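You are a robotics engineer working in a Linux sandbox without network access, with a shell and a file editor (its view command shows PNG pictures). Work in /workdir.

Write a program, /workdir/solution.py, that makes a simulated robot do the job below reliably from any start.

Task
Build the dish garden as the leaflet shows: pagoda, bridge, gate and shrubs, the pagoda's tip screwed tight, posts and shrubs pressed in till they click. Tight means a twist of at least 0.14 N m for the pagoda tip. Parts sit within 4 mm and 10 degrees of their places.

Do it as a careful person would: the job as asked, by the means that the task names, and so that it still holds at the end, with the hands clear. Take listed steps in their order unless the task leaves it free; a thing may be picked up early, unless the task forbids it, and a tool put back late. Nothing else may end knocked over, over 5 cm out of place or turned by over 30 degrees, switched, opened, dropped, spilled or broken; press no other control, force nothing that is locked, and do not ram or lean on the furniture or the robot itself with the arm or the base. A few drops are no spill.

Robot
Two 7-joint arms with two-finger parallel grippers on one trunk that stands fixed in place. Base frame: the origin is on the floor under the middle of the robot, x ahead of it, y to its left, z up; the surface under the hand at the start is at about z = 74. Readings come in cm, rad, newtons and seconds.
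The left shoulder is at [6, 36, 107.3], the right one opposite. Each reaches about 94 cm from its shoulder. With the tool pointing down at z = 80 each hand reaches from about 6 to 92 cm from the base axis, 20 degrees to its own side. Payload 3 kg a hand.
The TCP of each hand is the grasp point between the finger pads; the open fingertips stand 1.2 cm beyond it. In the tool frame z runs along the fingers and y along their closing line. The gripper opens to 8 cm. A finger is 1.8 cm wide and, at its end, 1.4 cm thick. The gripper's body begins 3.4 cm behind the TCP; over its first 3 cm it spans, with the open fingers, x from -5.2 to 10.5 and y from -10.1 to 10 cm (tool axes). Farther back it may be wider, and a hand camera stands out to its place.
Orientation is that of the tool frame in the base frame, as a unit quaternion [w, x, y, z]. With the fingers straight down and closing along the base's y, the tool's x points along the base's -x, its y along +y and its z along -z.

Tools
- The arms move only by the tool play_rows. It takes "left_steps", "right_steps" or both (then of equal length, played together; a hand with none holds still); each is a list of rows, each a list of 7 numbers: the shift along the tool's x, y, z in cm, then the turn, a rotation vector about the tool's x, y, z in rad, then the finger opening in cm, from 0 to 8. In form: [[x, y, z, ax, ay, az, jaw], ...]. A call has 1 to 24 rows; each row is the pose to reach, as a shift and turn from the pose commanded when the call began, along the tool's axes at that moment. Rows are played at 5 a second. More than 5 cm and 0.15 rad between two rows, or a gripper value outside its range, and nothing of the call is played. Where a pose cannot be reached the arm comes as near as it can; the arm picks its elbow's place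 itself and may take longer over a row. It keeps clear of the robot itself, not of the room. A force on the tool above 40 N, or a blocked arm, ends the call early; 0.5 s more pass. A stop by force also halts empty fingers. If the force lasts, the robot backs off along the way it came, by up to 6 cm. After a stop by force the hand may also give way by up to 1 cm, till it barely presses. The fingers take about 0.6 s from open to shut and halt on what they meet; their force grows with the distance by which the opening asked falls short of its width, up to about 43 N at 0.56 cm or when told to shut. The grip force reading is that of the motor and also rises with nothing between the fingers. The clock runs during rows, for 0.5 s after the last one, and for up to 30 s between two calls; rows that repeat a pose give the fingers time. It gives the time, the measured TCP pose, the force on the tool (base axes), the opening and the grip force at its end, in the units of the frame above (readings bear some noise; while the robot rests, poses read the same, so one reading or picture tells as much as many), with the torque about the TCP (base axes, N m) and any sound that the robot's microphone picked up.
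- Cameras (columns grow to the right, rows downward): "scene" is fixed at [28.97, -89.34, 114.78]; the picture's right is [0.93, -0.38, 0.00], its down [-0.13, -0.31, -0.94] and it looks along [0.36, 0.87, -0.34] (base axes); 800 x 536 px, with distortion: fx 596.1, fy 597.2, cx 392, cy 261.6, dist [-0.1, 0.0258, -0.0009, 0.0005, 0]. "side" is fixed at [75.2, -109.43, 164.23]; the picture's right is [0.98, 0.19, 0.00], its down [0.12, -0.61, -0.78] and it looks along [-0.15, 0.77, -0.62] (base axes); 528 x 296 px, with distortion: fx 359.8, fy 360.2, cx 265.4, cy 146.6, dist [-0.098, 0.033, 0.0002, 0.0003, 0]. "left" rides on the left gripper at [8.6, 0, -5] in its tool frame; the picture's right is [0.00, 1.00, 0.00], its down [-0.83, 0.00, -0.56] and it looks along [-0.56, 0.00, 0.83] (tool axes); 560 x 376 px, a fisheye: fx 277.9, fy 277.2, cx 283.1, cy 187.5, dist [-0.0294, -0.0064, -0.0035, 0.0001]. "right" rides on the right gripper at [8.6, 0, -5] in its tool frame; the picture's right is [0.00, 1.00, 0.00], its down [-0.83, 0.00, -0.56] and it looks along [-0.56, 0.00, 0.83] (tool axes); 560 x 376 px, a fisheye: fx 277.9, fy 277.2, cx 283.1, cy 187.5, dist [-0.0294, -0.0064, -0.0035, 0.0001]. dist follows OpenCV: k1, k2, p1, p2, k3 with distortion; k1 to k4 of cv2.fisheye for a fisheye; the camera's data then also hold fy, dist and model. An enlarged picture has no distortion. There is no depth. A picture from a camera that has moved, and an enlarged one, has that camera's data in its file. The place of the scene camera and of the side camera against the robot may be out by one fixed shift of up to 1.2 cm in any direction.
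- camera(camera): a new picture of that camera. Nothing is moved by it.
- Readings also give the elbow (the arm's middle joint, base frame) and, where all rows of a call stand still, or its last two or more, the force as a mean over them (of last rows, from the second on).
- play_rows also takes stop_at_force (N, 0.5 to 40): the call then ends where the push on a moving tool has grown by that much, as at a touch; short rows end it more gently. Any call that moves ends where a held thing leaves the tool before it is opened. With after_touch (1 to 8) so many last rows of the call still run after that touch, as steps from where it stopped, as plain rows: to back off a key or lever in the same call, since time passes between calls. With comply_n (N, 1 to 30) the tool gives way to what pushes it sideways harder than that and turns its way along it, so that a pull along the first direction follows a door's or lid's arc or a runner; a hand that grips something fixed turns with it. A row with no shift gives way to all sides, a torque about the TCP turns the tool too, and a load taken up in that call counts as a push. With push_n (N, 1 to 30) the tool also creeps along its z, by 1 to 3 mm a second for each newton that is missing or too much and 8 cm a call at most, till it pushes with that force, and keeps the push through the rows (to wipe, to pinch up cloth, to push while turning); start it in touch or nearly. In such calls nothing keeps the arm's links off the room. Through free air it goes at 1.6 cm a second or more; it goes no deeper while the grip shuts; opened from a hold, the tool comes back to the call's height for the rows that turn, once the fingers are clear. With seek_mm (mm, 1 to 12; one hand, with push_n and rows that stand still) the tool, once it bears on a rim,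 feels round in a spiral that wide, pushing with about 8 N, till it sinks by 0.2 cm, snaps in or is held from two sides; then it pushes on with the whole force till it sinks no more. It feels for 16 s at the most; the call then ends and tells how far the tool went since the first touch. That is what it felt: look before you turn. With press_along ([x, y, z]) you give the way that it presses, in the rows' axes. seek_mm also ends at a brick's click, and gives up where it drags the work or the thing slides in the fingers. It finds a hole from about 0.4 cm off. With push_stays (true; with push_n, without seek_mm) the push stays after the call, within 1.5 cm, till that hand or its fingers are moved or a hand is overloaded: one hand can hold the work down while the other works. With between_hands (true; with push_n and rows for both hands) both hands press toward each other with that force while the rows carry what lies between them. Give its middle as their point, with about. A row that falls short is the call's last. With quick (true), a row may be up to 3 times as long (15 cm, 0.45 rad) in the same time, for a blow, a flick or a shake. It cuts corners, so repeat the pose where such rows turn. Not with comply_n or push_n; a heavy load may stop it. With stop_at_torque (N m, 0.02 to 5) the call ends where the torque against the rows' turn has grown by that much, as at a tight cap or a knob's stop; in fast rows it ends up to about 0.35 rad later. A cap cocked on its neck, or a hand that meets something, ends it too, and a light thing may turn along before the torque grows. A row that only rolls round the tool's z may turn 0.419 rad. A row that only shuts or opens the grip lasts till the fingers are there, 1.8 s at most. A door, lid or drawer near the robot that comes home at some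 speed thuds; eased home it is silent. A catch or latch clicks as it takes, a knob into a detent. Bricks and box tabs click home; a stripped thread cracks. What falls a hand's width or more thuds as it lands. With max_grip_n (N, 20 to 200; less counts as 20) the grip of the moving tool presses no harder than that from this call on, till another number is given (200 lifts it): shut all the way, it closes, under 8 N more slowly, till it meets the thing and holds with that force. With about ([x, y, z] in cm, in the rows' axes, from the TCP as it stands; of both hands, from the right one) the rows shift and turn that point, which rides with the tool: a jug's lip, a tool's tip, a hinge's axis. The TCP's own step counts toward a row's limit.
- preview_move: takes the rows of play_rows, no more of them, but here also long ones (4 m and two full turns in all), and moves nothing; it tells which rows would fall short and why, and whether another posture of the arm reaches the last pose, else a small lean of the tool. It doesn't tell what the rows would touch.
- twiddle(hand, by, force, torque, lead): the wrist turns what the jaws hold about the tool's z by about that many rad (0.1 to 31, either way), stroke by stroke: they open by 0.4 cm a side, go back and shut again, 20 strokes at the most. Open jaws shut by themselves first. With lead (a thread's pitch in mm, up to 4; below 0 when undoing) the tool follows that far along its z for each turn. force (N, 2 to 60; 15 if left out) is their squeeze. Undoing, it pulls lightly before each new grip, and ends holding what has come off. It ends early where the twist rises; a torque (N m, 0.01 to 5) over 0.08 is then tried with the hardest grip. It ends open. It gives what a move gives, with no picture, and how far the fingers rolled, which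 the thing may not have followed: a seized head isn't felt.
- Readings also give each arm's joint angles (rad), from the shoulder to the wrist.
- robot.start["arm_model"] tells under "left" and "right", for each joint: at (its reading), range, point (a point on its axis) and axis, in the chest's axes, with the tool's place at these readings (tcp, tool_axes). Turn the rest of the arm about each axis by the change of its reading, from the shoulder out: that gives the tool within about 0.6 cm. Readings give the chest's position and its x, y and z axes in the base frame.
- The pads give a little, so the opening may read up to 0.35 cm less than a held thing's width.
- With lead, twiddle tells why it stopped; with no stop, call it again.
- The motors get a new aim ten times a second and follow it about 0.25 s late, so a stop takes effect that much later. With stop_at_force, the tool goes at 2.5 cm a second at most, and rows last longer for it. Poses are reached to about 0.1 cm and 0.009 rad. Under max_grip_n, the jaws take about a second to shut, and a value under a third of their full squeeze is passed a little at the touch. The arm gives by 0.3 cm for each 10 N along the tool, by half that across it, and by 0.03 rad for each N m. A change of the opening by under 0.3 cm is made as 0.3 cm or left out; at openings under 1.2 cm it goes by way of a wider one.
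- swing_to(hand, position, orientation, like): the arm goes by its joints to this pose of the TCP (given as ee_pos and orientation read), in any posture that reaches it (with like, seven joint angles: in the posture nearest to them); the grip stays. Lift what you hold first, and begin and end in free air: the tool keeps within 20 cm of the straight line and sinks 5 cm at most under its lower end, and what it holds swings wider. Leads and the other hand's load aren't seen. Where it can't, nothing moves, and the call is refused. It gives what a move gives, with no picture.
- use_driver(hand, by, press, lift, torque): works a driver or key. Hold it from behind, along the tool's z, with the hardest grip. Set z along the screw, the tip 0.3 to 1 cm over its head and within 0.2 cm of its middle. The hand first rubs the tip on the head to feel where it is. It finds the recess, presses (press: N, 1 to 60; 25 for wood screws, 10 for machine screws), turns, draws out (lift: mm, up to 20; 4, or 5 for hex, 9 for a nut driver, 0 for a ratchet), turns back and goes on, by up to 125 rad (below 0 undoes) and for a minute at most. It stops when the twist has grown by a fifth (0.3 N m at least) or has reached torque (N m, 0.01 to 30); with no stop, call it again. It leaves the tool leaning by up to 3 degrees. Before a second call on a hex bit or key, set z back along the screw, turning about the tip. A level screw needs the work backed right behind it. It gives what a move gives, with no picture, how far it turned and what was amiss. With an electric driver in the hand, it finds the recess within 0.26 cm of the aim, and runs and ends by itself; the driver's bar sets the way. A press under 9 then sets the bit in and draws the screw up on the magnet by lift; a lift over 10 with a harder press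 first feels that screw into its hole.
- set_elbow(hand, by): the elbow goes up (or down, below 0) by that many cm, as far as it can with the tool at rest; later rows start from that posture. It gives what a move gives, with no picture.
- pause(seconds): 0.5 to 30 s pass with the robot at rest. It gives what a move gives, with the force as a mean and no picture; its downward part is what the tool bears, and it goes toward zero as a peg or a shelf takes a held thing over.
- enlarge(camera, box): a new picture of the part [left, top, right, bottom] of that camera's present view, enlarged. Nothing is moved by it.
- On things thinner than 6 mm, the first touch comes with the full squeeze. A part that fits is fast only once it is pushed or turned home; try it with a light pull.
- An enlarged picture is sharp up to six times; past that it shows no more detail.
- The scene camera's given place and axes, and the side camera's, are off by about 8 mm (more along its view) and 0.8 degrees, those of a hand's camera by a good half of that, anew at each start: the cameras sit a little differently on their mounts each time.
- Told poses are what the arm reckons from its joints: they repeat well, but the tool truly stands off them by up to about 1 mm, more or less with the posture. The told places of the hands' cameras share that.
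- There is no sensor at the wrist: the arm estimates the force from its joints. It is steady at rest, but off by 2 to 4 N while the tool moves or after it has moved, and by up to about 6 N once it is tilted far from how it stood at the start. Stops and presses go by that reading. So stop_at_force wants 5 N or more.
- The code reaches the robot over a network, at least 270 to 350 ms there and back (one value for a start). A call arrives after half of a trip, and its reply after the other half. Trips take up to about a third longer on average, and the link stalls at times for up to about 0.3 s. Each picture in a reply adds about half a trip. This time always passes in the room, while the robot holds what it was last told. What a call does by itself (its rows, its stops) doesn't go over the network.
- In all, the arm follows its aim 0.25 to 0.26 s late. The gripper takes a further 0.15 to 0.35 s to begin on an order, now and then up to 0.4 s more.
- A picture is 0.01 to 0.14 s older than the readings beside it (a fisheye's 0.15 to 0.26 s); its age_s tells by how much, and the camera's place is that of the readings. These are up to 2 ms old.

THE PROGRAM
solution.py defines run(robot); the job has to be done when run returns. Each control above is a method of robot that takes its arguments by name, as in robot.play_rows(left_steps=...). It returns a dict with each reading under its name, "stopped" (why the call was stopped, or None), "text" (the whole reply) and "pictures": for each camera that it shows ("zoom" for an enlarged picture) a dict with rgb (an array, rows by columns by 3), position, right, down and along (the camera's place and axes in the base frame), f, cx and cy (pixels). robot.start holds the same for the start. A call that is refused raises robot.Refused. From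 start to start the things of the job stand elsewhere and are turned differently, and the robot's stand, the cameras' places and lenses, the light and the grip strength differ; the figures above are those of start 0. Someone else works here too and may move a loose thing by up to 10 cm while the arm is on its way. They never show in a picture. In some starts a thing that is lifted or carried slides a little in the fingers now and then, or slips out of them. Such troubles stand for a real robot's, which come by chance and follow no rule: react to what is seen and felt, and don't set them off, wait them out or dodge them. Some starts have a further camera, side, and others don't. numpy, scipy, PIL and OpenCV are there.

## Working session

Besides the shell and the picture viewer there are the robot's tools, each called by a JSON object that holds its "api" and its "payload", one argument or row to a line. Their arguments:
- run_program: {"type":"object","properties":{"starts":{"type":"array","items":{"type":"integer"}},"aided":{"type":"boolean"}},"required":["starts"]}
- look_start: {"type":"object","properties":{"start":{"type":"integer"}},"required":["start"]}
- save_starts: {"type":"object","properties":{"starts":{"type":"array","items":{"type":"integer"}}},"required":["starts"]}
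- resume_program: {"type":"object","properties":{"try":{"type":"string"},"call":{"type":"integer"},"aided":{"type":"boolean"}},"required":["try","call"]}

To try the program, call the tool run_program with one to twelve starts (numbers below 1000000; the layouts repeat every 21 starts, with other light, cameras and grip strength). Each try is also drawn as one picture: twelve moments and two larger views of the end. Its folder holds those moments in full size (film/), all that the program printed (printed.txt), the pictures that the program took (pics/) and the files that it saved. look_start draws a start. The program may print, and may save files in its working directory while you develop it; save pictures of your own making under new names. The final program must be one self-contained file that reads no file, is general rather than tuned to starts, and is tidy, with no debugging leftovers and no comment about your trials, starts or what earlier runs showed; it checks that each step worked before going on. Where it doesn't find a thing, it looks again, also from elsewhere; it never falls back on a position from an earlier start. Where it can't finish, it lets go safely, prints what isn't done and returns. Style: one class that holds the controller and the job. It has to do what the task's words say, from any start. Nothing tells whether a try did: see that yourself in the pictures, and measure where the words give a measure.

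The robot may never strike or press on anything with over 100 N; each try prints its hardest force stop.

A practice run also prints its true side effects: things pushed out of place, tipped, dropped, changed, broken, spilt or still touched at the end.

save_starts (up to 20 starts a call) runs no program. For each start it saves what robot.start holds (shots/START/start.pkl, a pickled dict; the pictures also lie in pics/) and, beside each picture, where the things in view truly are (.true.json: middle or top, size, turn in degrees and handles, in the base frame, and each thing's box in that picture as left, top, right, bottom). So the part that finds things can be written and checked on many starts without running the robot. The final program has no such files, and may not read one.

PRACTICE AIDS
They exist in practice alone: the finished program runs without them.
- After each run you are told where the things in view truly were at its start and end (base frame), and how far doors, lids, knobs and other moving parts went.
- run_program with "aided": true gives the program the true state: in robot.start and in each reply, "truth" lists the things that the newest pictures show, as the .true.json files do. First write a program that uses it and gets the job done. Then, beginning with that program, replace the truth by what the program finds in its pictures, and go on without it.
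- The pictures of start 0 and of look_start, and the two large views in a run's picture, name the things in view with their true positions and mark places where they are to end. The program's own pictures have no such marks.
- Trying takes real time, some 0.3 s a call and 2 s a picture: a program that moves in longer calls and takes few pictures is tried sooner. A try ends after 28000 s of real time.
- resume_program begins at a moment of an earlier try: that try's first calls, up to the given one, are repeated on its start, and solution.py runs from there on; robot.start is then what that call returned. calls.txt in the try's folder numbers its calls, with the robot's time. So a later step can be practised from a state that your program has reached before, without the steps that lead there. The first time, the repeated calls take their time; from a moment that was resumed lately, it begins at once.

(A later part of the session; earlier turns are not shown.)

```bash
cd /workdir && cat p7_*.py
```

```text
# -------------------------------------------------------------------------------------- job

class Setback(Exception):
    """Something did not go as planned; the job looks again and plans anew."""


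class Gardener:
    """The controller of both hands, and the job."""

    def __init__(self, robot):
        self.robot, start = robot, robot.start
        chest = frame(start["chest position"], start["chest axes"])
        self.hands = [SimpleNamespace(name=name, side=side, arm=make_arm(start["arm_model"][name], chest), load=None,
                                      firm=True, jaw=start[name + "_gripper_width"]) for name, side in zip(HANDS, (1, -1))]
        self.clicked = False
        self.read(start)
        for hand in self.hands:
            hand.lens = make_view(start["pictures"][hand.name])
            hand.mount, hand.eye, hand.white = inv(hand.T) @ hand.lens.told, np.eye(4), None
        self.dish = self.rack = self.leaflet = None
        self.wall = 55.0
        self.steps = leaflet_steps()
        self.things = [SimpleNamespace(name=step.name, kind=KINDS[step.name], T=None, last=None, fell=False, sure=0.0,
                                       moves=0) for step in self.steps]
        self.surveyed, self.shunned = False, []

    # ---------------------------------------------------------------------------- controls

    def read(self, reply):
        self.reply = reply
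        self.clicked |= "snap" in str(reply.get("heard"))
        for hand in self.hands:
            w, *xyz = reply[hand.name + "_orientation"]
            hand.T = pose(reply[hand.name + "_ee_pos"], Rotation.from_quat([*xyz, w]).as_rotvec())
            hand.joints = np.array(reply[hand.name + "_joint angles"])
            hand.width = reply[hand.name + "_gripper_width"]
        for hand in self.hands:
            if hand.load:
                hand.load.T = hand.T @ hand.grasp
                if hand.width < 0.25:
                    thing, hand.load = hand.load, None
                    self.lose(thing, "slipped out of the fingers", fell=True)

    def lose(self, thing, why, fell=False):
        thing.last, thing.T, thing.fell = centre(thing.kind, thing.T), None, thing.fell or fell
        raise Setback(f"the {thing.name} {why}")

    def call(self, control, **arguments):
        try:
            return getattr(self.robot, control)(**arguments)
        except self.robot.Refused as refusal:
            raise Setback(f"{control} was refused: {refusal}") from None

    def play(self, hand, poses, jaw=None, **options):
        """Move through the poses. Returns whether the last one was reached."""
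        hand.jaw = hand.jaw if jaw is None else jaw
        for chunk in (poses[i:i + 24] for i in range(0, len(poses), 24)):
            steps = [inv(hand.T) @ T for T in chunk]
            rows = [[*T[:3, 3].tolist(), *rotvec_of(T).tolist(), float(hand.jaw)] for T in steps]
            self.read(self.call("play_rows", **{hand.name + "_steps": rows}, **options))
            if hand.load and "left the tool" in str(self.reply["stopped"]):
                self.play(hand, [hand.T] * 5)
                raise Setback(f"the {hand.load.name} shifted in the fingers")
            if self.reply["stopped"] or gap(hand.T, chunk[-1]) > 0.8 or twist(hand.T, chunk[-1]) > 1.1:
                return False
        return True

    def go(self, hand, T, step=3.5, jaw=None, **options):
        return self.play(hand, line(hand.T, T, step) + [T], jaw, **options)

    def rise(self, hand, by):
        return self.go(hand, moved(hand.T, Z * by), 1.5)

    def settle(self, hand, T):
        for _ in range(4):
            self.play(hand, line(hand.T, T, 1.0) + [T, T])
            if gap(hand.T, T) < 0.035:
                break

    def set_jaw(self, hand, jaw, **options):
        self.play(hand, [hand.T] * 2, jaw, **options)

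    def other(self, hand):
        return self.hands[hand is self.hands[0]]

    # ----------------------------------------------------------------------------- the room

    def fixtures(self):
        pairs = ((DISH, self.dish), (RACK, self.rack), (LEAFLET, self.leaflet))
        return [(kind, T) for kind, T in pairs if T is not None]

    def thing_boxes(self, *skip):
        return [b for thing in self.things if thing.T is not None and all(thing is not s for s in skip)
                for b in boxes_at(thing.T, thing.kind.boxes)]

    def obstacles(self, *skip):
        room = [box(300, 300, TABLE - 20, TABLE), box(300, 10, TABLE, 170, y=self.wall + 5)]
        return room + [b for kind, T in self.fixtures() for b in boxes_at(T, kind.boxes)] + self.thing_boxes(*skip)

    def arm_boxes(self, hand, T=None):
        """The hand and the forearm as they stand, or as they would at T."""
        joints = [hand.joints] if T is None else natural(hand.arm, [T])[0]
        return (boxes_at(hand.T if T is None else T, body_boxes() + finger_boxes(hand.width))
                + boxes_at(forearm_poses(hand.arm, np.array(joints))[0], FOREARM))

    def floors(self, point, doubt):
        """The levels on which something within doubt of a point may lie."""
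        levels = [TABLE]
        for T, half, level in ((self.dish, (15, 10), LAWN), (self.rack, (10.5, 10.2), 1.95)):
            outside = 9.0 if T is None else (np.abs(carry(inv(T), point)[:2]) - half).max()
            levels = [TABLE + level] if outside < -doubt else levels + [TABLE + level] * int(outside < doubt)
        return levels

    def loose(self, name=None):
        return [thing for thing in self.things
                if name in (None, thing.name) and all(step.thing is not thing for step in self.steps)]

    def base(self, step):
        """What the step's part is fitted into: the thing if it is one, its kind and pose, and the part's goal."""
        if step.name != "railing":
            return None, DISH, self.dish, self.dish @ step.seat
        deck = next(s for s in self.steps if s.name == "deck")
        return deck.thing, deck.thing.kind, deck.thing.T, deck.thing.T @ inv(deck.seat) @ step.seat

    def goal(self, step):
        return self.base(step)[3]

    # ------------------------------------------------------------------------------- moving

    def rate(self, hand, poses, widths, skip, rise):
        """A cost for going down to each tool pose from rise above it; inf where that can't be done."""
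        poses, obstacles = np.array(poses), self.obstacles(skip)
        widths = np.broadcast_to(widths, len(poses))
        keys = np.round(np.c_[poses.reshape(-1, 16), widths] * 40).astype(int)
        _, first, back = np.unique(keys, axis=0, return_index=True, return_inverse=True)
        poses, widths = poses[first], widths[first]
        cost = np.where(poses[:, 2, 2] < 0.1, 0.0, np.inf)
        for lift, width in itertools.product((0, rise / 2, rise), np.unique(widths)):
            index = np.flatnonzero(np.isfinite(cost) & (widths == width))
            if len(index):
                lifted = shift(z=lift) @ poses[index]
                room = np.minimum(clearance(lifted, body_boxes(), obstacles, 1.5) / 1.5,
                                  3 * clearance(lifted, finger_boxes(width + 0.7), obstacles, 0.5))
                cost[index] = np.maximum(cost[index], np.interp(room, (-0.15, 0.1, 1), (8, 0.9, 0), left=np.inf))
        for lift in (0, rise):
            index = np.flatnonzero(np.isfinite(cost))
            if len(index):
                joints, posture = natural(hand.arm, shift(z=lift) @ poses[index])
                room = clearance(forearm_poses(hand.arm, joints), FOREARM, obstacles)
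                cost[index] += np.where(room > 0, posture / 2 + np.maximum(0, 1.5 - room) / 3, np.inf)
        for name, T in self.shunned:
            cost += 1.5 * (name == hand.name) * (np.abs((poses - T) * [12, 12, 12, 1]).max((1, 2)) < 2.2)
        return (cost + 0.015 * np.maximum(0, -hand.side * poses[:, 1, 3]))[back.ravel()]

    def find_path(self, hand, start, joints, target, then):
        """The lowest clear way to the target from which the arm can go on through then: (path, joints)."""
        other = self.arm_boxes(self.other(hand))
        obstacles = self.obstacles(hand.load) + [(B, half, margin + 1.5) for B, half, margin in other]
        boxes = body_boxes() + finger_boxes(hand.width if hand.load else max(hand.jaw, hand.width))
        boxes += boxes_at(hand.grasp, hand.load.kind.boxes) if hand.load else []
        limit = natural(hand.arm, [[target, *then][-1]])[1][0] + 0.7
        ends = clearance([start, target], boxes, obstacles)
        low, top = sorted((start[2, 3], target[2, 3]))
        for z in [low, (low + top) / 2, top] + [top + h for h in (3, 6, 10, 15, 21, 28) if top + h < 116]:
            A, B = (moved(T, Z * max(0, z - T[2, 3])) for T in (start, target))
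            for ease in (1, 0.5, 0.25):
                legs = line(start, A, 3), route(hand.arm, A, B, ease), line(B, target, 3)
                path = [T for leg in legs for T in leg]
                dense = [blend(a, b, s) for a, b in zip([start] + path, path) for s in (1 / 3, 2 / 3, 1)]
                aside = np.array([[np.linalg.norm((T - E)[:2, 3]) + twist(T, E) / 10 for E in (start, target)]
                                  for T in dense])
                if (clearance(dense, boxes, obstacles) < (ends - 0.15 + 0.3 * aside).min(1).clip(max=1.5)).any():
                    continue
                postures, cost = follow(hand.arm, joints, path + list(then))
                if (np.isfinite(cost).all() and cost[-1] < limit
                        and clearance(forearm_poses(hand.arm, postures), FOREARM, obstacles).min() > 0):
                    return path, postures[len(path) - 1]
        return None, None

    def way(self, hand, target, then=()):
        """A clear path to the target, by way of a high spot if need be, or None."""
        path = self.find_path(hand, hand.T, hand.joints, target, then)[0]
        for x, y, z in ((52, 24, 104), (44, 34, 110), (62, 30, 108)):
            if path is None:
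                hub = tool_at((x, hand.side * y, z))
                first, joints = self.find_path(hand, hand.T, hand.joints, hub, ())
                second = first and self.find_path(hand, hub, joints, target, then)[0]
                path = second and first + second
        return path

    def withdraw(self, hand):
        """Take a hand back to its own side, if there is a way."""
        self.play(hand, self.way(hand, tool_at((42, hand.side * 40, 110))) or [])

    def travel(self, hand, target, then=(), jaw=None):
        if gap(hand.T, target) < 0.5 and twist(hand.T, target) < 1 and jaw in (None, hand.jaw):
            return
        hand.jaw = hand.jaw if jaw is None else jaw
        path, other = self.way(hand, target, then), self.other(hand)
        if path is None and not other.load:
            self.withdraw(other)
            path = self.way(hand, target, then)
        if path is None:
            self.unwind(hand)
            path = self.way(hand, target, then)
        if path is None or not self.play(hand, path + [target]):
            self.shunned += [(hand.name, T) for T in [target, *then[-1:]]]
            raise Setback(f"the {hand.name} hand did not get to its place")

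    def unwind(self, hand):
        """Bring the arm back into its usual posture, high over its own side of the table."""
        self.rise(hand, max(0.1, 104 - hand.T[2, 3]))
        hub = tool_at((50, hand.side * 28, 108))
        *xyz, w = Rotation.from_matrix(hub[:3, :3]).as_quat().tolist()
        self.read(self.call("swing_to", hand=hand.name, position=hub[:3, 3].tolist(), orientation=[w, *xyz],
                            like=natural(hand.arm, [hub])[0][0].tolist()))

    def aimed(self, hand, point, spin, tilt, distance):
        """The tool pose from which the hand's camera looks at a point."""
        T = tool_at((0, 0, 0), spin, tilt)
        return moved(T, point - carry(T @ hand.mount, Z * distance))

    def park(self, hand, work, focus):
        """Take the hand out of the way of the other's work poses, to see the focus from another side than that one."""
        other = self.other(hand)
        busy = [self.arm_boxes(other, T) for T in work]
        spots = [hand.T] + [self.aimed(hand, focus, hand.side * spin, tilt, distance) for spin in range(-140, 41, 20)
                            for tilt in (8, 30) for distance in (38, 52)]
        joints, posture = natural(hand.arm, spots)
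        obstacles = sum(busy, self.obstacles(other.load))
        room = np.minimum(clearance(spots, body_boxes() + finger_boxes(0), obstacles, 6),
                          clearance(forearm_poses(hand.arm, joints), FOREARM, obstacles, 6))
        cost = np.where(room > 2, (6 - room) / 4 + posture / 3, np.inf)
        solids = [box_solid(*b) for b in self.thing_boxes(other.load) + busy[-1]]
        sight = focus + np.r_[oblong(2, 2, 0.3), oblong(2, 2, 2)]
        own = unit(focus - (work[-1] @ other.mount)[:3, 3])
        for k in np.flatnonzero(np.isfinite(cost)):
            eye = spots[k] @ hand.mount
            toward = focus - eye[:3, 3]
            cost[k] += (2 * hidden(eye[:3, 3], sight, solids).mean() - 2 * np.linalg.norm(np.cross(own, unit(toward)))
                        + 0.01 * np.linalg.norm(toward) + 3 * (angle(toward, eye[:3, 2]) > 20) + 0.25 * (k > 0)
                        + 0.01 * max(0, 15 - hand.side * spots[k][1, 3]))
        hand.jaw = 0.0
        for k in np.argsort(cost)[:5]:
            path = k and np.isfinite(cost[k]) and self.way(hand, spots[k])
            if (k == 0 and np.isfinite(cost[0])) or (path and self.play(hand, path + [spots[k]])):
                return
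        self.withdraw(hand)

    def make_room(self, hand, T):
        """Withdraw the other hand if it is in the way of this one's pose T."""
        if clearance([np.eye(4)], self.arm_boxes(hand, T), self.arm_boxes(self.other(hand)), 7)[0] < 5:
            self.withdraw(self.other(hand))

    def watch(self, hand, point, spin, tilt, distance):
        """Point the hand's camera at a point, if the arm can. Returns whether it did."""
        T = self.aimed(hand, point, spin, tilt, distance)
        if self.rate(hand, [T], 0.0, None, 2)[0] > 4:
            return False
        self.make_room(hand, T)
        self.travel(hand, T, jaw=0.0)
        return True

    # ------------------------------------------------------------------------------ looking

    def view_of(self, hand, picture, skip):
        """A picture with the solids that hide parts of it: the hands and all known things but skip."""
        boxes = boxes_at(hand.T, finger_boxes(hand.width + 0.2) + body_boxes()[:1]) + self.arm_boxes(self.other(hand))
        view = make_view(picture, hand.eye, hand.white, hand.name)
        view.screens = screens_in(view, boxes + self.thing_boxes(*skip))
        return view

    def photo(self, hand, *skip):
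        return self.view_of(hand, self.call("camera", camera=hand.name)["pictures"][hand.name], skip)

    def zoom(self, hand, point, radius, *skip):
< truncated lines 277-539 >
....isfinite(cost))
            if len(index):
                starts.append((hand, [grips[k] for k in index], np.array([cost[k] + grips[k].cost for k in index])))
        return starts

    def plan(self, thing, step):
        """The best way on with a part: how to hold it, and whether to seat it, lay it down or hand it over next."""
        starts, best = self.starts(thing), SimpleNamespace(cost=np.inf)
        for planner, least in ((self.plan_seat, 0), (self.plan_rest, 2.5), (self.plan_hand_over, 6)):
            for start in starts if best.cost > least else ():
                best = min([best, *planner(thing, step, *start)], key=lambda plan: plan.cost)
        return best

    # ----------------------------------------------------------------------------- handling

    def opening(self, T, width, thing):
        """How far the jaws can open round a part at the tool pose T."""
        obstacles = self.obstacles(thing)[1:]
        return min(8.0, next((width + more for more in (1.6, 1.1)
                              if clearance([T], finger_boxes(width + more), obstacles)[0] > 0.1), width + 0.7))

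    def pick(self, hand, thing, grip):
        kind, planned = thing.kind, thing.T @ grip.pose
        jaw = self.opening(planned, grip.width, thing)
        above = moved(planned, Z * 5)
        self.travel(hand, above, line(above, planned), jaw)
        if not self.confirm(hand, thing):
            self.lose(thing, "is no longer where it was")
        P = nearest_alike(kind, thing.T, planned @ inv(grip.pose)) @ grip.pose
        if gap(P, planned) > 0.3 and self.rate(hand, [P], grip.width, thing, 5)[0] > 4:
            raise Setback(f"the {thing.name} needs another grip")
        self.go(hand, moved(P, Z * 4), jaw=self.opening(P, grip.width, thing))
        arrived = self.go(hand, P, 0.3, stop_at_force=7) or self.go(hand, P, 0.3, stop_at_force=8)
        if (arrived or gap(hand.T, P) < 0.3) and self.close_on(hand, thing, grip):
            threaded = np.linalg.norm(carry(inv(self.dish), thing.T[:3, 3])[:2] - ROD) < 1
            self.rise(hand, max(4.0, threaded * (TABLE + ROD_TOP + 1.5 - thing.T[2, 3])))
            self.measure_held(hand, [self.zoom(hand, centre(kind, thing.T), kind.radius + 1, thing)])
        else:
            self.rise(hand, 5)
            self.shunned.append((hand.name, planned))
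            self.lose(thing, "was not caught", fell=True)

    def close_on(self, hand, thing, grip):
        """Shut the jaws on a part. Returns whether they hold it as meant; if not, they open again."""
        jaw, slack = hand.jaw, 0.7 if thing.kind.round else 0.3
        self.set_jaw(hand, 0.0, max_grip_n=thing.kind.squeeze)
        if hand.width < 0.3 or (grip.firm and abs(hand.width - grip.width) > slack):
            self.set_jaw(hand, jaw)
            return False
        hand.load, hand.firm, hand.grasp = thing, grip.firm, inv(hand.T) @ thing.T
        hand.grasp = shift(y=-(hand.grasp @ grip.pose)[1, 3]) @ hand.grasp
        return True

    def hand_over(self, giver, P, take):
        taker, thing, back = self.other(giver), giver.load, shift(z=-7)
        self.travel(giver, P, line(P, P @ back))
        P = thing.T @ take.pose
        self.travel(taker, P @ back, line(P @ back, P), take.width + 1.2)
        point, radius = centre(thing.kind, thing.T), thing.kind.radius + 1
        self.measure_held(giver, [self.zoom(hand, point, radius, thing) for hand in self.hands])
        P = thing.T @ take.pose
        self.go(taker, P @ shift(z=-5))
        arrived = self.go(taker, P, 0.3, stop_at_force=7) or self.go(taker, P, 0.3, stop_at_force=8)
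        if not (arrived and self.close_on(taker, thing, take)):
            self.go(taker, taker.T @ back, 1.5)
            self.shunned.append((giver.name, giver.T))
            raise Setback(f"the {thing.name} was not handed over")
        giver.load, thing.moves = None, thing.moves + 1
        self.set_jaw(giver, giver.width + 1.0)
        self.go(giver, giver.T @ back, 1.0)
        self.measure_held(taker, [self.zoom(taker, point, radius, thing)])

    def release(self, hand):
        thing, hand.load = hand.load, None
        self.set_jaw(hand, self.opening(hand.T, hand.width, thing))
        self.rise(hand, 4)

    def lay_down(self, hand, P):
        thing, above = hand.load, moved(P, Z * 4)
        self.travel(hand, above, line(above, P))
        self.go(hand, moved(P, Z * 0.8), 0.5, stop_at_force=5)
        self.go(hand, moved(P, -Z * 0.3), 0.08, stop_at_force=5)
        self.release(hand)
        thing.T = moved(thing.T, Z * (TABLE - lowest(thing.kind, thing.T)))
        thing.moves += 1
        if not self.confirm(hand, thing):
            self.lose(thing, "did not stay as it was put down", fell=True)

    def line_up(self, hand, step, aside):
        """Bring the held part just over the mouth of its seat, or aside of it. Returns the tool pose that seats it."""
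        thing = hand.load
        for _ in range(3):
            if not self.measure_held(hand, self.close_views(hand, step, thing, thing.T)):
                hand.firm = False
                raise Setback(f"the {thing.name} does not show clearly in the fingers")
            P = nearest_alike(thing.kind, self.goal(step) @ shift(*aside), thing.T) @ inv(hand.grasp)
            off = np.linalg.norm((P - hand.T)[:2, 3]) + twist(P, hand.T) / 15
            if off > 1 and not np.isfinite(self.rate(hand, [P], hand.width, thing, step.entry + 1.5)[0]):
                raise Setback(f"the {thing.name} has turned in the fingers")
            self.settle(hand, moved(P, Z * (step.entry + 0.5)))
            if off < 0.4:
                break
        return P

    def lower(self, hand, P, entry):
        """Go down to P, slowly at the mouth and at the end, till the way is barred. Returns the height left.

        The force reading is rough, so a stop counts only if it comes twice at one height.
        """
        heights = np.r_[np.arange(entry + 0.4, max(entry - 2.0, 0.6), -0.12), np.arange(entry - 2.0, 0.6, -0.4),
                        np.arange(0.6, -0.75, -0.08)]
        left = np.inf
        for force in (5, 5.5, 6, 7, 8, 8, 9, 9):
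            rows = [moved(P, Z * h) for h in heights if P[2, 3] + h < hand.T[2, 3]]
            free = self.play(hand, rows, stop_at_force=force)
            left, before = hand.T[2, 3] - P[2, 3], left
            if free or before - left < 0.15:
                break
        return left

    def seek(self, hand, P):
        """Feel round for the way in. Returns the height left."""
        self.play(hand, [hand.T] * 3, push_n=8, seek_mm=2.5, press_along=(-hand.T[2, :3]).tolist())
        return hand.T[2, 3] - P[2, 3]

    def press(self, hand):
        """Push straight down, harder each time, till there is a click."""
        for force in (14, 22, 30, 38):
            if self.clicked:
                break
            give = force * (-0.015 * Z - 0.015 * hand.T[2, 2] * hand.T[:3, 2])
            ramp = np.r_[np.linspace(0.2, 1, 9), 1, 1, 1, 0.7, 0.35, 0, 0]
            self.play(hand, [moved(hand.T, give * share) for share in ramp], stop_at_force=38)
        return self.clicked

    def seat(self, hand, step, P):
        """Put the held part into its place. A long part would turn in the fingers if it felt its way in."""
        thing, above = hand.load, moved(P, Z * (step.entry + 1.5))
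        self.travel(hand, above, line(above, P))
        self.park(self.other(hand), [P, above], thing.T[:3, 3] - Z)
        long = thing.kind.turns == 2
        for count, aside in enumerate(((0, 0), (0, 0), (0.14, 0), (-0.14, 0), (0, 0.09), (0, -0.09))):
            P, self.clicked = self.line_up(hand, step, aside), False
            left, home = self.lower(hand, P, step.entry), 0.38 if long else 0.55
            if left > max(home, 0 if count else step.entry - 2.2) and (count > 4 or not long):
                left = self.seek(hand, P)
                left = self.lower(hand, P, step.entry) if home < left < step.entry - 2.2 else left
            if -0.5 < left < home and (not step.clicks or self.press(hand)):
                step.thing, step.hand = thing, hand
                self.release(hand)
                return
            self.rise(hand, step.entry + 1.0 - left)
        self.shunned.append((hand.name, P))
        raise Setback(f"the {thing.name} does not go in")

    def inspect(self, hand, step, thing):
        """The pose in which the cameras show a part on or just over its seat, or None."""
        kind = thing.kind
        views, goal = self.close_views(hand, step, thing, self.goal(step)), self.goal(step)
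        tipped = [goal @ shift(x) @ turn(Y, a * np.sign(x)) @ shift(-x) for x in (-2.3, 2.3) for a in (7, 15)]
        T = best_fit(views, kind.shape, [goal] + tipped * (kind.turns == 2), (0.3, 0.3, 0.3, 4, 4, 4), 0.3)
        colour = max(filled(view, kind, T) for view in views)
        return T if colour > 0.2 and evidence(views, kind.shape, T) > (0.08 if step.clicks and colour > 0.7 else 0.16) else None

    def sits(self, step, T):
        kind, goal = KINDS[step.name], self.goal(step)
        off = centre(kind, T) - centre(kind, goal)
        return np.linalg.norm(off[:2]) < 0.35 and -0.5 < off[2] < 0.3 and twist(T, nearest_alike(kind, goal, T)) < 7

    def check(self, hand, step):
        """Look, from other sides if need be, whether the step's part sits; one that does not is loose again."""
        thing, seen = step.thing, None
        for spin in (None, 0, -70, 50):
            point = centre(thing.kind, self.goal(step))
            if spin is not None:
                if not any(self.watch(hand, point, hand.side * spin, 15, distance) for distance in (22, 28, 34)):
                    continue
                self.park(self.other(hand), [hand.T], point)
            T = self.inspect(hand, step, thing)
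            if T is not None and self.sits(step, T):
                thing.T = T if step.name == "deck" else self.goal(step)
                return
            seen = seen if T is None else T
        step.thing = None
        if seen is None:
            self.lose(thing, "is not in its place", fell=True)
        thing.T = seen
        raise Setback(f"the {thing.name} does not sit well")

    def tighten(self, step):
        """Take the tip from straight above and screw it down."""
        thing = step.thing
        spins = [tool_at(carry(self.goal(step), Z * 1.4), spin) for spin in range(-90, 91, 15)]
        costs = {hand.name: ndimage.maximum_filter1d(self.rate(hand, spins, 2.8, thing, 4), 5) for hand in self.hands}
        hand = min(self.hands, key=lambda h: costs[h.name].min())
        P = spins[costs[hand.name].argmin()]
        self.park(self.other(hand), [P, moved(P, Z * 4)], thing.T[:3, 3])
        self.travel(hand, moved(P, Z * 4), line(moved(P, Z * 4), P), 4.5)
        view = self.zoom(hand, centre(thing.kind, thing.T), 4, thing)
        T, share = fit([view], thing.kind.shape, thing.T, (0.3, 0.3, 0.02, 3, 3, 1), 0.3)
        P = moved(P, (T - thing.T)[:3, 3] * (share > 0.5))
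        self.settle(hand, moved(P, Z * 2))
        self.go(hand, P, 0.2, stop_at_force=6)
        for _ in range(4):
            self.read(self.call("twiddle", hand=hand.name, by=25, force=15, torque=0.19, lead=1.0))
            tight = "rose to the torque" in self.reply["text"]
            if tight:
                break
        self.set_jaw(hand, 4.5)
        self.rise(hand, 4)
        if not tight:
            raise Setback("the tip does not get tight")
        return hand

    # ------------------------------------------------------------------------------ the job

    def recover(self, step):
        """Look for the missing parts; one that was lost right over its seat may have dropped into it."""
        goal = self.goal(step)
        for thing in self.loose(step.name):
            if thing.T is None and thing.last is not None and np.linalg.norm((thing.last - goal[:3, 3])[:2]) < 1.5:
                if not (step.clicks or step.tried_seat):
                    step.thing, step.hand, step.tried_seat, thing.T = thing, self.hands[int(goal[1, 3] < 0)], True, goal
                    return
        self.find_parts()

    def advance(self, step):
        """One more move toward the end of a step."""
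        held = [hand.load for hand in self.hands if hand.load]
        if not self.surveyed:
            return self.survey()
        if step.thing:
            self.check(step.hand, step)
            if step.name == "tip":
                self.check(self.tighten(step), step)
            step.done = True
            return
        if not held and any(thing.T is None for thing in self.things):
            self.recover(step)
            if step.thing:
                return
        things = held or [thing for thing in self.loose(step.name) if thing.T is not None]
        plans = [(self.plan(thing, step), thing) for thing in things]
        plan, thing = min(plans, key=lambda p: p[0].cost, default=(None, None))
        if plan is None or not np.isfinite(plan.cost):
            self.surveyed = bool(plans)
            raise Setback(f"the {step.name} can't be " + ("reached" if plans else "found"))
        hand, lift = plan.hand, Z * (step.entry + 0.5)
        work = [moved(thing.T @ plan.grip.pose, Z * z) for z in (0, 6)] * (not held) + [plan.T]
        if plan.then == "seat":
            self.park(self.other(hand), work + [moved(plan.T, lift)], self.goal(step)[:3, 3] + lift)
        for T in work * (plan.then != "seat"):
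            self.make_room(hand, T)
        if not held:
            self.pick(hand, thing, plan.grip)
        elif plan.then == "seat":
            self.seat(hand, step, plan.T)
        elif plan.then == "rest":
            self.lay_down(hand, plan.T)
        else:
            self.hand_over(hand, plan.T, plan.take)

    def clear_hands(self):
        """Put down what is still held, and take both hands away from the garden."""
        for hand in self.hands:
            if hand.load:
                step = next(step for step in self.steps if not step.done)
                plans = self.plan_rest(hand.load, step, *self.starts(hand.load)[0])
                self.lay_down(hand, min(plans, key=lambda plan: plan.cost).T)
        for hand in self.hands:
            self.withdraw(hand)

    def attempt(self, action, *arguments):
        try:
            action(*arguments)
            return True
        except Setback as setback:
            print(f"Trying again: {setback}.")
            return False

    def build(self):
        for step in self.steps:
            for _ in range(24):
                if not step.done:
                    self.attempt(self.advance, step)
            if not step.done:
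                break
        any(self.attempt(self.clear_hands) for _ in range(3))
        left = [step.name for step in self.steps if not step.done]
        print("Not done: " + ", ".join(left) if left else "The dish garden is built.")


def run(robot):
    Gardener(robot).build()
```

```bash
cd /workdir && sed -n 275,541p p7_job.py
```

```text
    def zoom(self, hand, point, radius, *skip):
        """An enlarged view of what lies within radius of the point."""
        lens = hand.lens
        lens.T = hand.T @ hand.mount @ hand.eye
        size = np.array(lens.rgb.shape[1::-1])
        half = np.clip(lens.fx * radius / np.linalg.norm(point - lens.T[:3, 3]), size[0] / 12, size[1] / 2 - 2)
        middle = np.clip(project(lens, point)[0], half + 1, size - half - 1)
        reply = self.call("enlarge", camera=hand.name, box=[int(v) for v in (*(middle - half), *(middle + half))])
        return self.view_of(hand, reply["pictures"]["zoom"], skip)

    def lookouts(self):
        """Poses from which the hand cameras see the table; the first four see all of it."""
        spots = ((56, 18, 108, 0, -10), (68, 38, 106, 0, 0), (44, 36, 104, 0, -20), (76, 22, 108, 50, -15),
                 (62, 34, 104, -70, 0), (78, 42, 104, -35, 0))
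        return [(hand, tool_at((x, hand.side * y, z), hand.side * spin, tilt))
                for x, y, z, spin, tilt in spots for hand in self.hands]

    def lookouts_near(self, point):
        """Poses from which the hand cameras see what lies round a point, from up to three sides."""
        spots = []
        for spin, tilt in ((0, -20), (-80, -10), (70, -10)):
            options = [(hand, self.aimed(hand, np.r_[point[:2], TABLE], hand.side * (spin + more), tilt, distance))
                       for hand in self.hands for more in (0, -25) for distance in (33, 40)]
            costs = [self.rate(hand, [T], 0.0, None, 2)[0] for hand, T in options]
            spots += [options[np.argmin(costs)]] if min(costs) < 4 else []
        return spots

    def look_out(self, hand, T):
        self.make_room(hand, T)
        self.travel(hand, T, jaw=0.0)
        view = self.photo(hand, *self.doubtful())
        if hand.white is None:
            view.white = hand.white = table_colour(view)
        view.chart = colour_map(view)
        return view

    def find_fixtures(self, views):
        self.wall = find_wall(views)
        self.rack = find_board(views, RACK, "wood", 1.95, self.wall - 1)
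        self.leaflet = find_leaflet(views, self.dish)

    def survey(self):
        """Find the dish, the rack, the leaflet and the wall, and calibrate the cameras on the dish."""
        views, dish = [], None
        for count, (hand, T) in enumerate(self.lookouts(), 1):
            views.append(self.look_out(hand, T))
            dish = find_board(views, DISH, "lawn", LAWN, self.wall) if count >= 4 else None
            if dish is not None:
                self.move_dish(dish)
                self.find_fixtures(views)
                if self.rack is not None and self.leaflet is not None:
                    break
        if dish is None:
            raise Setback("the dish is nowhere to be seen")
        self.calibrate_cameras()
        for view in views:
            view.T = view.told @ self.hands[HANDS.index(view.name)].eye
            view.chart = colour_map(view)
        self.find_fixtures(views)
        if self.rack is not None:
            self.find_rack_parts()
        self.surveyed = True

    def calibrate_cameras(self):
        middle, views = carry(self.dish, Z * LAWN), []
        for hand in self.hands:
            for spin, tilt, distance in ((0, -20, 31), (50, -20, 32), (-85, -10, 33), (-30, 15, 44)):
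                if any(self.watch(hand, middle, hand.side * spin, tilt, distance + more) for more in (0, 4, 8)):
                    views.append(self.zoom(hand, middle, 17))
        sightings = [sight_dish(view, self.dish) for view in views]
        clear = [(view, T) for view, (T, share) in zip(views, sightings) if share > 0.85]
        if any(sum(view.name == hand.name for view, _ in clear) < 2 for hand in self.hands):
            raise Setback("the dish does not show clearly")
        dish, eyes = calibrate(*zip(*clear), DISH.shape, self.dish)
        self.move_dish(dish)
        for hand, eye in zip(self.hands, eyes):
            hand.eye = eye

    def confirm(self, hand, thing):
        """Measure a resting part anew with one camera. Returns whether it is still about there."""
        kind = thing.kind
        view = self.zoom(hand, centre(kind, thing.T), kind.radius + 1.2, thing)
        thing.sure, T = refine(view, kind, thing.T, 0.3)
        if thing.sure > kind.proof - 0.2:
            thing.T = unrolled(kind, T)
        return thing.sure > kind.proof - 0.2

    def find_parts(self):
        """Look round till every part is found; a doubtful find may give way to a better one."""
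        near = [spot for thing in self.doubtful() if thing.last is not None for spot in self.lookouts_near(thing.last)]
        for count, (hand, T) in enumerate(near + self.lookouts()):
            if all(thing.T is not None and count >= 4 for thing in self.doubtful()):
                return
            view = self.look_out(hand, T)
            view.screens += screens_in(view, boxes_at(self.leaflet, LEAFLET.boxes)) if self.leaflet is not None else []
            view.chart = colour_map(view)
            ground, eye = view.chart.ground, view.T[:3, 3]
            within = on_table(ground, self.wall + 1) & (np.linalg.norm(ground - eye, axis=2) < 1.45 * (eye[2] - TABLE))
            for colour in ("crimson", "leaf", "red", "wood", "dark", "brass"):
                for uv in blobs(view, colour, 2.0, 110, within):
                    self.examine(hand, view, uv, colour)
        for thing in self.doubtful():
            thing.fell = True

    def doubtful(self):
        return [thing for thing in self.loose() if thing.T is None or thing.sure <= thing.kind.proof]

    def examine(self, hand, view, uv, colour):
        """Take a close look at a patch of colour, and note the missing part that it turns out to be."""
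        wanted = [thing for thing in self.doubtful() if thing.kind.colour == colour]
        point = on_level(view, uv, TABLE + 1.5)
        known = screens_in(view, self.thing_boxes(*self.doubtful()))
        if not wanted or hidden(view.T[:3, 3], point[None], known, -0.3)[0]:
            return
        point = on_level(view, uv, self.floors(point, 0.0)[0] + 1.5)
        close = self.zoom(hand, point, 2.5 + max(thing.kind.radius for thing in wanted), *self.doubtful())
        fell = any(thing.fell for thing in wanted)
        merit, T, kind = max(((*identify(close, project(close, point)[0], kind, self.floors, fell), kind)
                              for name, kind in KINDS.items() if any(thing.name == name for thing in wanted)),
                             key=lambda found: found[0])
        if merit > kind.proof - 0.25:
            here = [thing for thing in wanted if thing.T is not None
                    and np.linalg.norm(centre(thing.kind, thing.T) - centre(kind, T)) < 2.5]
            if all(thing.sure < merit for thing in here):
                for thing in here:
                    thing.T = None
                thing = min((t for t in wanted if t.kind is kind), key=lambda t: t.sure * (t.T is not None))
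                if thing.T is None or thing.sure < merit:
                    thing.T, thing.sure = unrolled(kind, T), merit

    def find_rack_parts(self):
        """Look at the rack's holders for the parts that are not yet known."""
        hand, middle = self.hands[int(self.rack[1, 3] < 0)], carry(self.rack, Z * 4)
        if any(self.watch(hand, middle, spin, 5, 36) for spin in (0, 20, -20)):
            for name, place in RACK_PLACES:
                twins, T = self.loose(name), self.rack @ place
                missing = [thing for thing in twins if thing.T is None]
                if missing and all(thing.T is None or gap(thing.T, T) > 1.5 for thing in twins):
                    missing[0].T = T
                    missing[0].T = missing[0].T if self.confirm(hand, missing[0]) else None

    def move_dish(self, T):
        for step in self.steps:
            if step.thing:
                step.thing.T = T @ inv(self.dish) @ step.thing.T
        self.dish = T

    def close_views(self, hand, step, thing, T):
        """Both hands' views of a part at T over its place, each aligned on what the part goes into."""
        base, kind, _, goal = self.base(step)
        point = centre(thing.kind, T)
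        reach = (point[2] - min(goal[2, 3], TABLE + LAWN + 3)) / 2
        views = [self.zoom(hand, point, thing.kind.radius + 3, thing, base),
                 self.zoom(self.other(hand), point - Z * reach, reach + thing.kind.radius + 2, thing, base)]
        covered = [SimpleNamespace(**{**vars(view), "screens": view.screens + screens_in(view, boxes_at(T, thing.kind.boxes))})
                   for view in views]
        if base is None:
            self.move_dish(fit(covered, kind.shape, self.dish, (0.1, 0.1, 0.005, 0.01, 0.01, 0.2), 0.3)[0])
        B, aligned = self.base(step)[2], []
        for view, same in zip(views, covered):
            seen = fit([same], kind.shape, B, (0.15, 0.15, 0.15, 0.1, 0.1, 0.3), 0.2)[0]
            view.screens += [place_solid(B, planes) for planes in kind.shape.solids]
            if evidence([same], kind.shape, seen) > 0.1:
                view.T = B @ inv(seen) @ view.T
                aligned.append(view)
        if not aligned:
            self.surveyed = False
            raise Setback(f"the place for the {thing.name} does not show where it was")
        return views if aligned[0] is views[1] else aligned

    def measure_held(self, hand, views):
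        """Update how the part sits in the fingers. Returns whether the views show it."""
        kind, T, axes = hand.load.kind, hand.load.T, hand.T[:3, :3]
        sway = 5 if kind.round else 0.4 if hand.firm else 8
        near = [moved(T, axes @ by) for by in 0.25 * np.array([0 * X, X, -X, Z, -Z])]
        slid = [moved(hand.T @ turn(Y, a) @ hand.grasp, -Z * down) for a in (0, 8, -8, 17, -17, 27, -27, 38, -38)
                for down in (0, 0.5, 1.1)]
        found = best_fit(views, kind.shape, near, (0.2, 0.12, 0.2, sway, 4, sway), 0.3, axes)
        if evidence(views, kind.shape, found) < 0.3:
            found = best_fit(views, kind.shape, [found] + slid, (0.25, 0.12, 0.25, sway, 5, sway), 0.3, axes)
        shown = evidence(views, kind.shape, found) > 0.12
        if shown:
            hand.load.T = nearest_alike(kind, found, T) if kind.round else found
            hand.grasp = inv(hand.T) @ hand.load.T
        return shown

    # ----------------------------------------------------------------------------- planning

    def seatings(self, hand, thing, step, grips):
        """For each grip, the cost of seating the part with it and the goal pose that is best for it."""
        goals = alike(thing.kind, self.goal(step))
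        poses = [Q @ grip.pose for grip in grips for Q in goals]
        widths = np.repeat([grip.width for grip in grips], len(goals))
        cost = self.rate(hand, poses, widths, thing, step.entry + 1.5).reshape(len(grips), -1)
        return np.where([grip.firm for grip in grips], cost.min(1), np.inf), [goals[k] for k in cost.argmin(1)]

    def free_spots(self, thing, count):
        spots = np.array([shift(x, y, TABLE) for x in range(38, 80, 3) for y in range(-45, 46, 3)])
        room = clearance(spots, [box(0, 0, 2, 2)], self.obstacles(thing)[1:], 13)
        between = (thing.T[:2, 3] + self.dish[:2, 3]) / 2
        score = np.where(room > thing.kind.radius + 1.5,
                         0.6 * room - 0.1 * np.linalg.norm(spots[:, :2, 3] - between, axis=1), -np.inf)
        chosen = []
        for k in np.argsort(-score):
            if np.isfinite(score[k]) and len(chosen) < count and all(gap(spots[k], S) > 9 for S in chosen):
                chosen.append(spots[k])
        return chosen

    def resting_places(self, thing, step):
        """Places on the table for a change of grip, each with the cost of finishing the step from there."""
        rest = resting(thing.kind, thing.kind.rests[0])
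        places = [S @ turn(Z, yaw) for S in self.free_spots(thing, 8) for yaw in range(0, 360, 30)]
        grips, onward = firm_grips(thing.kind, rest, 0.0), np.full(len(places), 12.0)
        for hand in self.hands:
            cost = self.seatings(hand, thing, step, grips)[0] + [grip.cost for grip in grips]
            for k in np.argsort(cost)[:6]:
                if np.isfinite(cost[k]) and places:
                    poses = [S @ rest @ grips[k].pose for S in places]
                    onward = np.minimum(onward, cost[k] + self.rate(hand, poses, grips[k].width, thing, 5))
        return places, onward

    def plan_seat(self, thing, step, hand, grips, cost):
        onward, goals = self.seatings(hand, thing, step, grips)
        k = np.argmin(cost + onward)
        yield SimpleNamespace(cost=cost[k] + onward[k], hand=hand, grip=grips[k], then="seat", T=goals[k] @ grips[k].pose)

    def plan_rest(self, thing, step, hand, grips, cost):
        places, onward = self.resting_places(thing, step)
        for k in np.argsort(cost)[:10] if places else ():
            poses, tidy = set_down_poses(thing.kind, grips[k])
            for P in poses:
                total = (2 + thing.moves + cost[k] + (onward if tidy else 12 + onward / 10)
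                         + self.rate(hand, [S @ P for S in places], grips[k].width, thing, 5))
                yield SimpleNamespace(cost=total.min(), hand=hand, grip=grips[k], then="rest", T=places[total.argmin()] @ P)

    def plan_hand_over(self, thing, step, hand, grips, cost):
        taker, takes, pairs = self.other(hand), firm_grips(thing.kind, UPRIGHT, -9.0), []
        onward = np.minimum(self.seatings(taker, thing, step, takes)[0], 5) + [take.cost for take in takes]
        poses, widths = np.array([take.pose for take in takes]), np.array([take.width for take in takes])
        for grip, start in zip(grips, cost):
            own = boxes_at(grip.pose, body_boxes() + finger_boxes(grip.width) + finger_boxes(grip.width + 1))
            for width in np.unique(widths) if grip.firm else ():
                index = np.flatnonzero(widths == width)
                room = np.minimum(clearance(poses[index], body_boxes(), own, 3) / 3,
                                  2 * clearance(poses[index], finger_boxes(width) + finger_boxes(width + 1.2), own, 0.5))
                pairs += [(start + onward[k] + 3 * (1 - r), grip, takes[k]) for k, r in zip(index, room) if r > 0.2]
        spots = [(x, y, z) for x, y, z in ((46, 0, 92), (52, 0, 100), (44, 0, 104))]
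        for start, grip, take in sorted(pairs, key=lambda pair: pair[0])[:8]:
            places = meeting_poses(*(grip.pose, take.pose)[::hand.side], spots)
            total = 3 + thing.moves + start + sum(self.rate(h, [T @ g.pose for T in places], g.width, thing, 2)
                                                  for h, g in ((hand, grip), (taker, take)))
            yield SimpleNamespace(cost=total.min(), hand=hand, grip=grip, then="hand over", take=take,
                                  T=places[total.argmin()] @ grip.pose)

    def starts(self, thing):
        """For each hand that holds or can take the part: the hand, its grips and their costs."""
        for hand in self.hands:
            if hand.load is thing:
                return [(hand, [SimpleNamespace(pose=inv(hand.grasp), width=hand.width, firm=hand.firm)], np.zeros(1))]
        floor, starts = lowest(thing.kind, thing.T), []
        grips = firm_grips(thing.kind, thing.T, floor) + rough_grips(thing.kind, thing.T, floor)
        for hand in self.hands if grips else ():
            cost = self.rate(hand, [thing.T @ g.pose for g in grips], [g.width for g in grips], thing, 5)
            index = np.flatnonzero(np.isfinite(cost))
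            if len(index):
                starts.append((hand, [grips[k] for k in index], np.array([cost[k] + grips[k].cost for k in index])))
```

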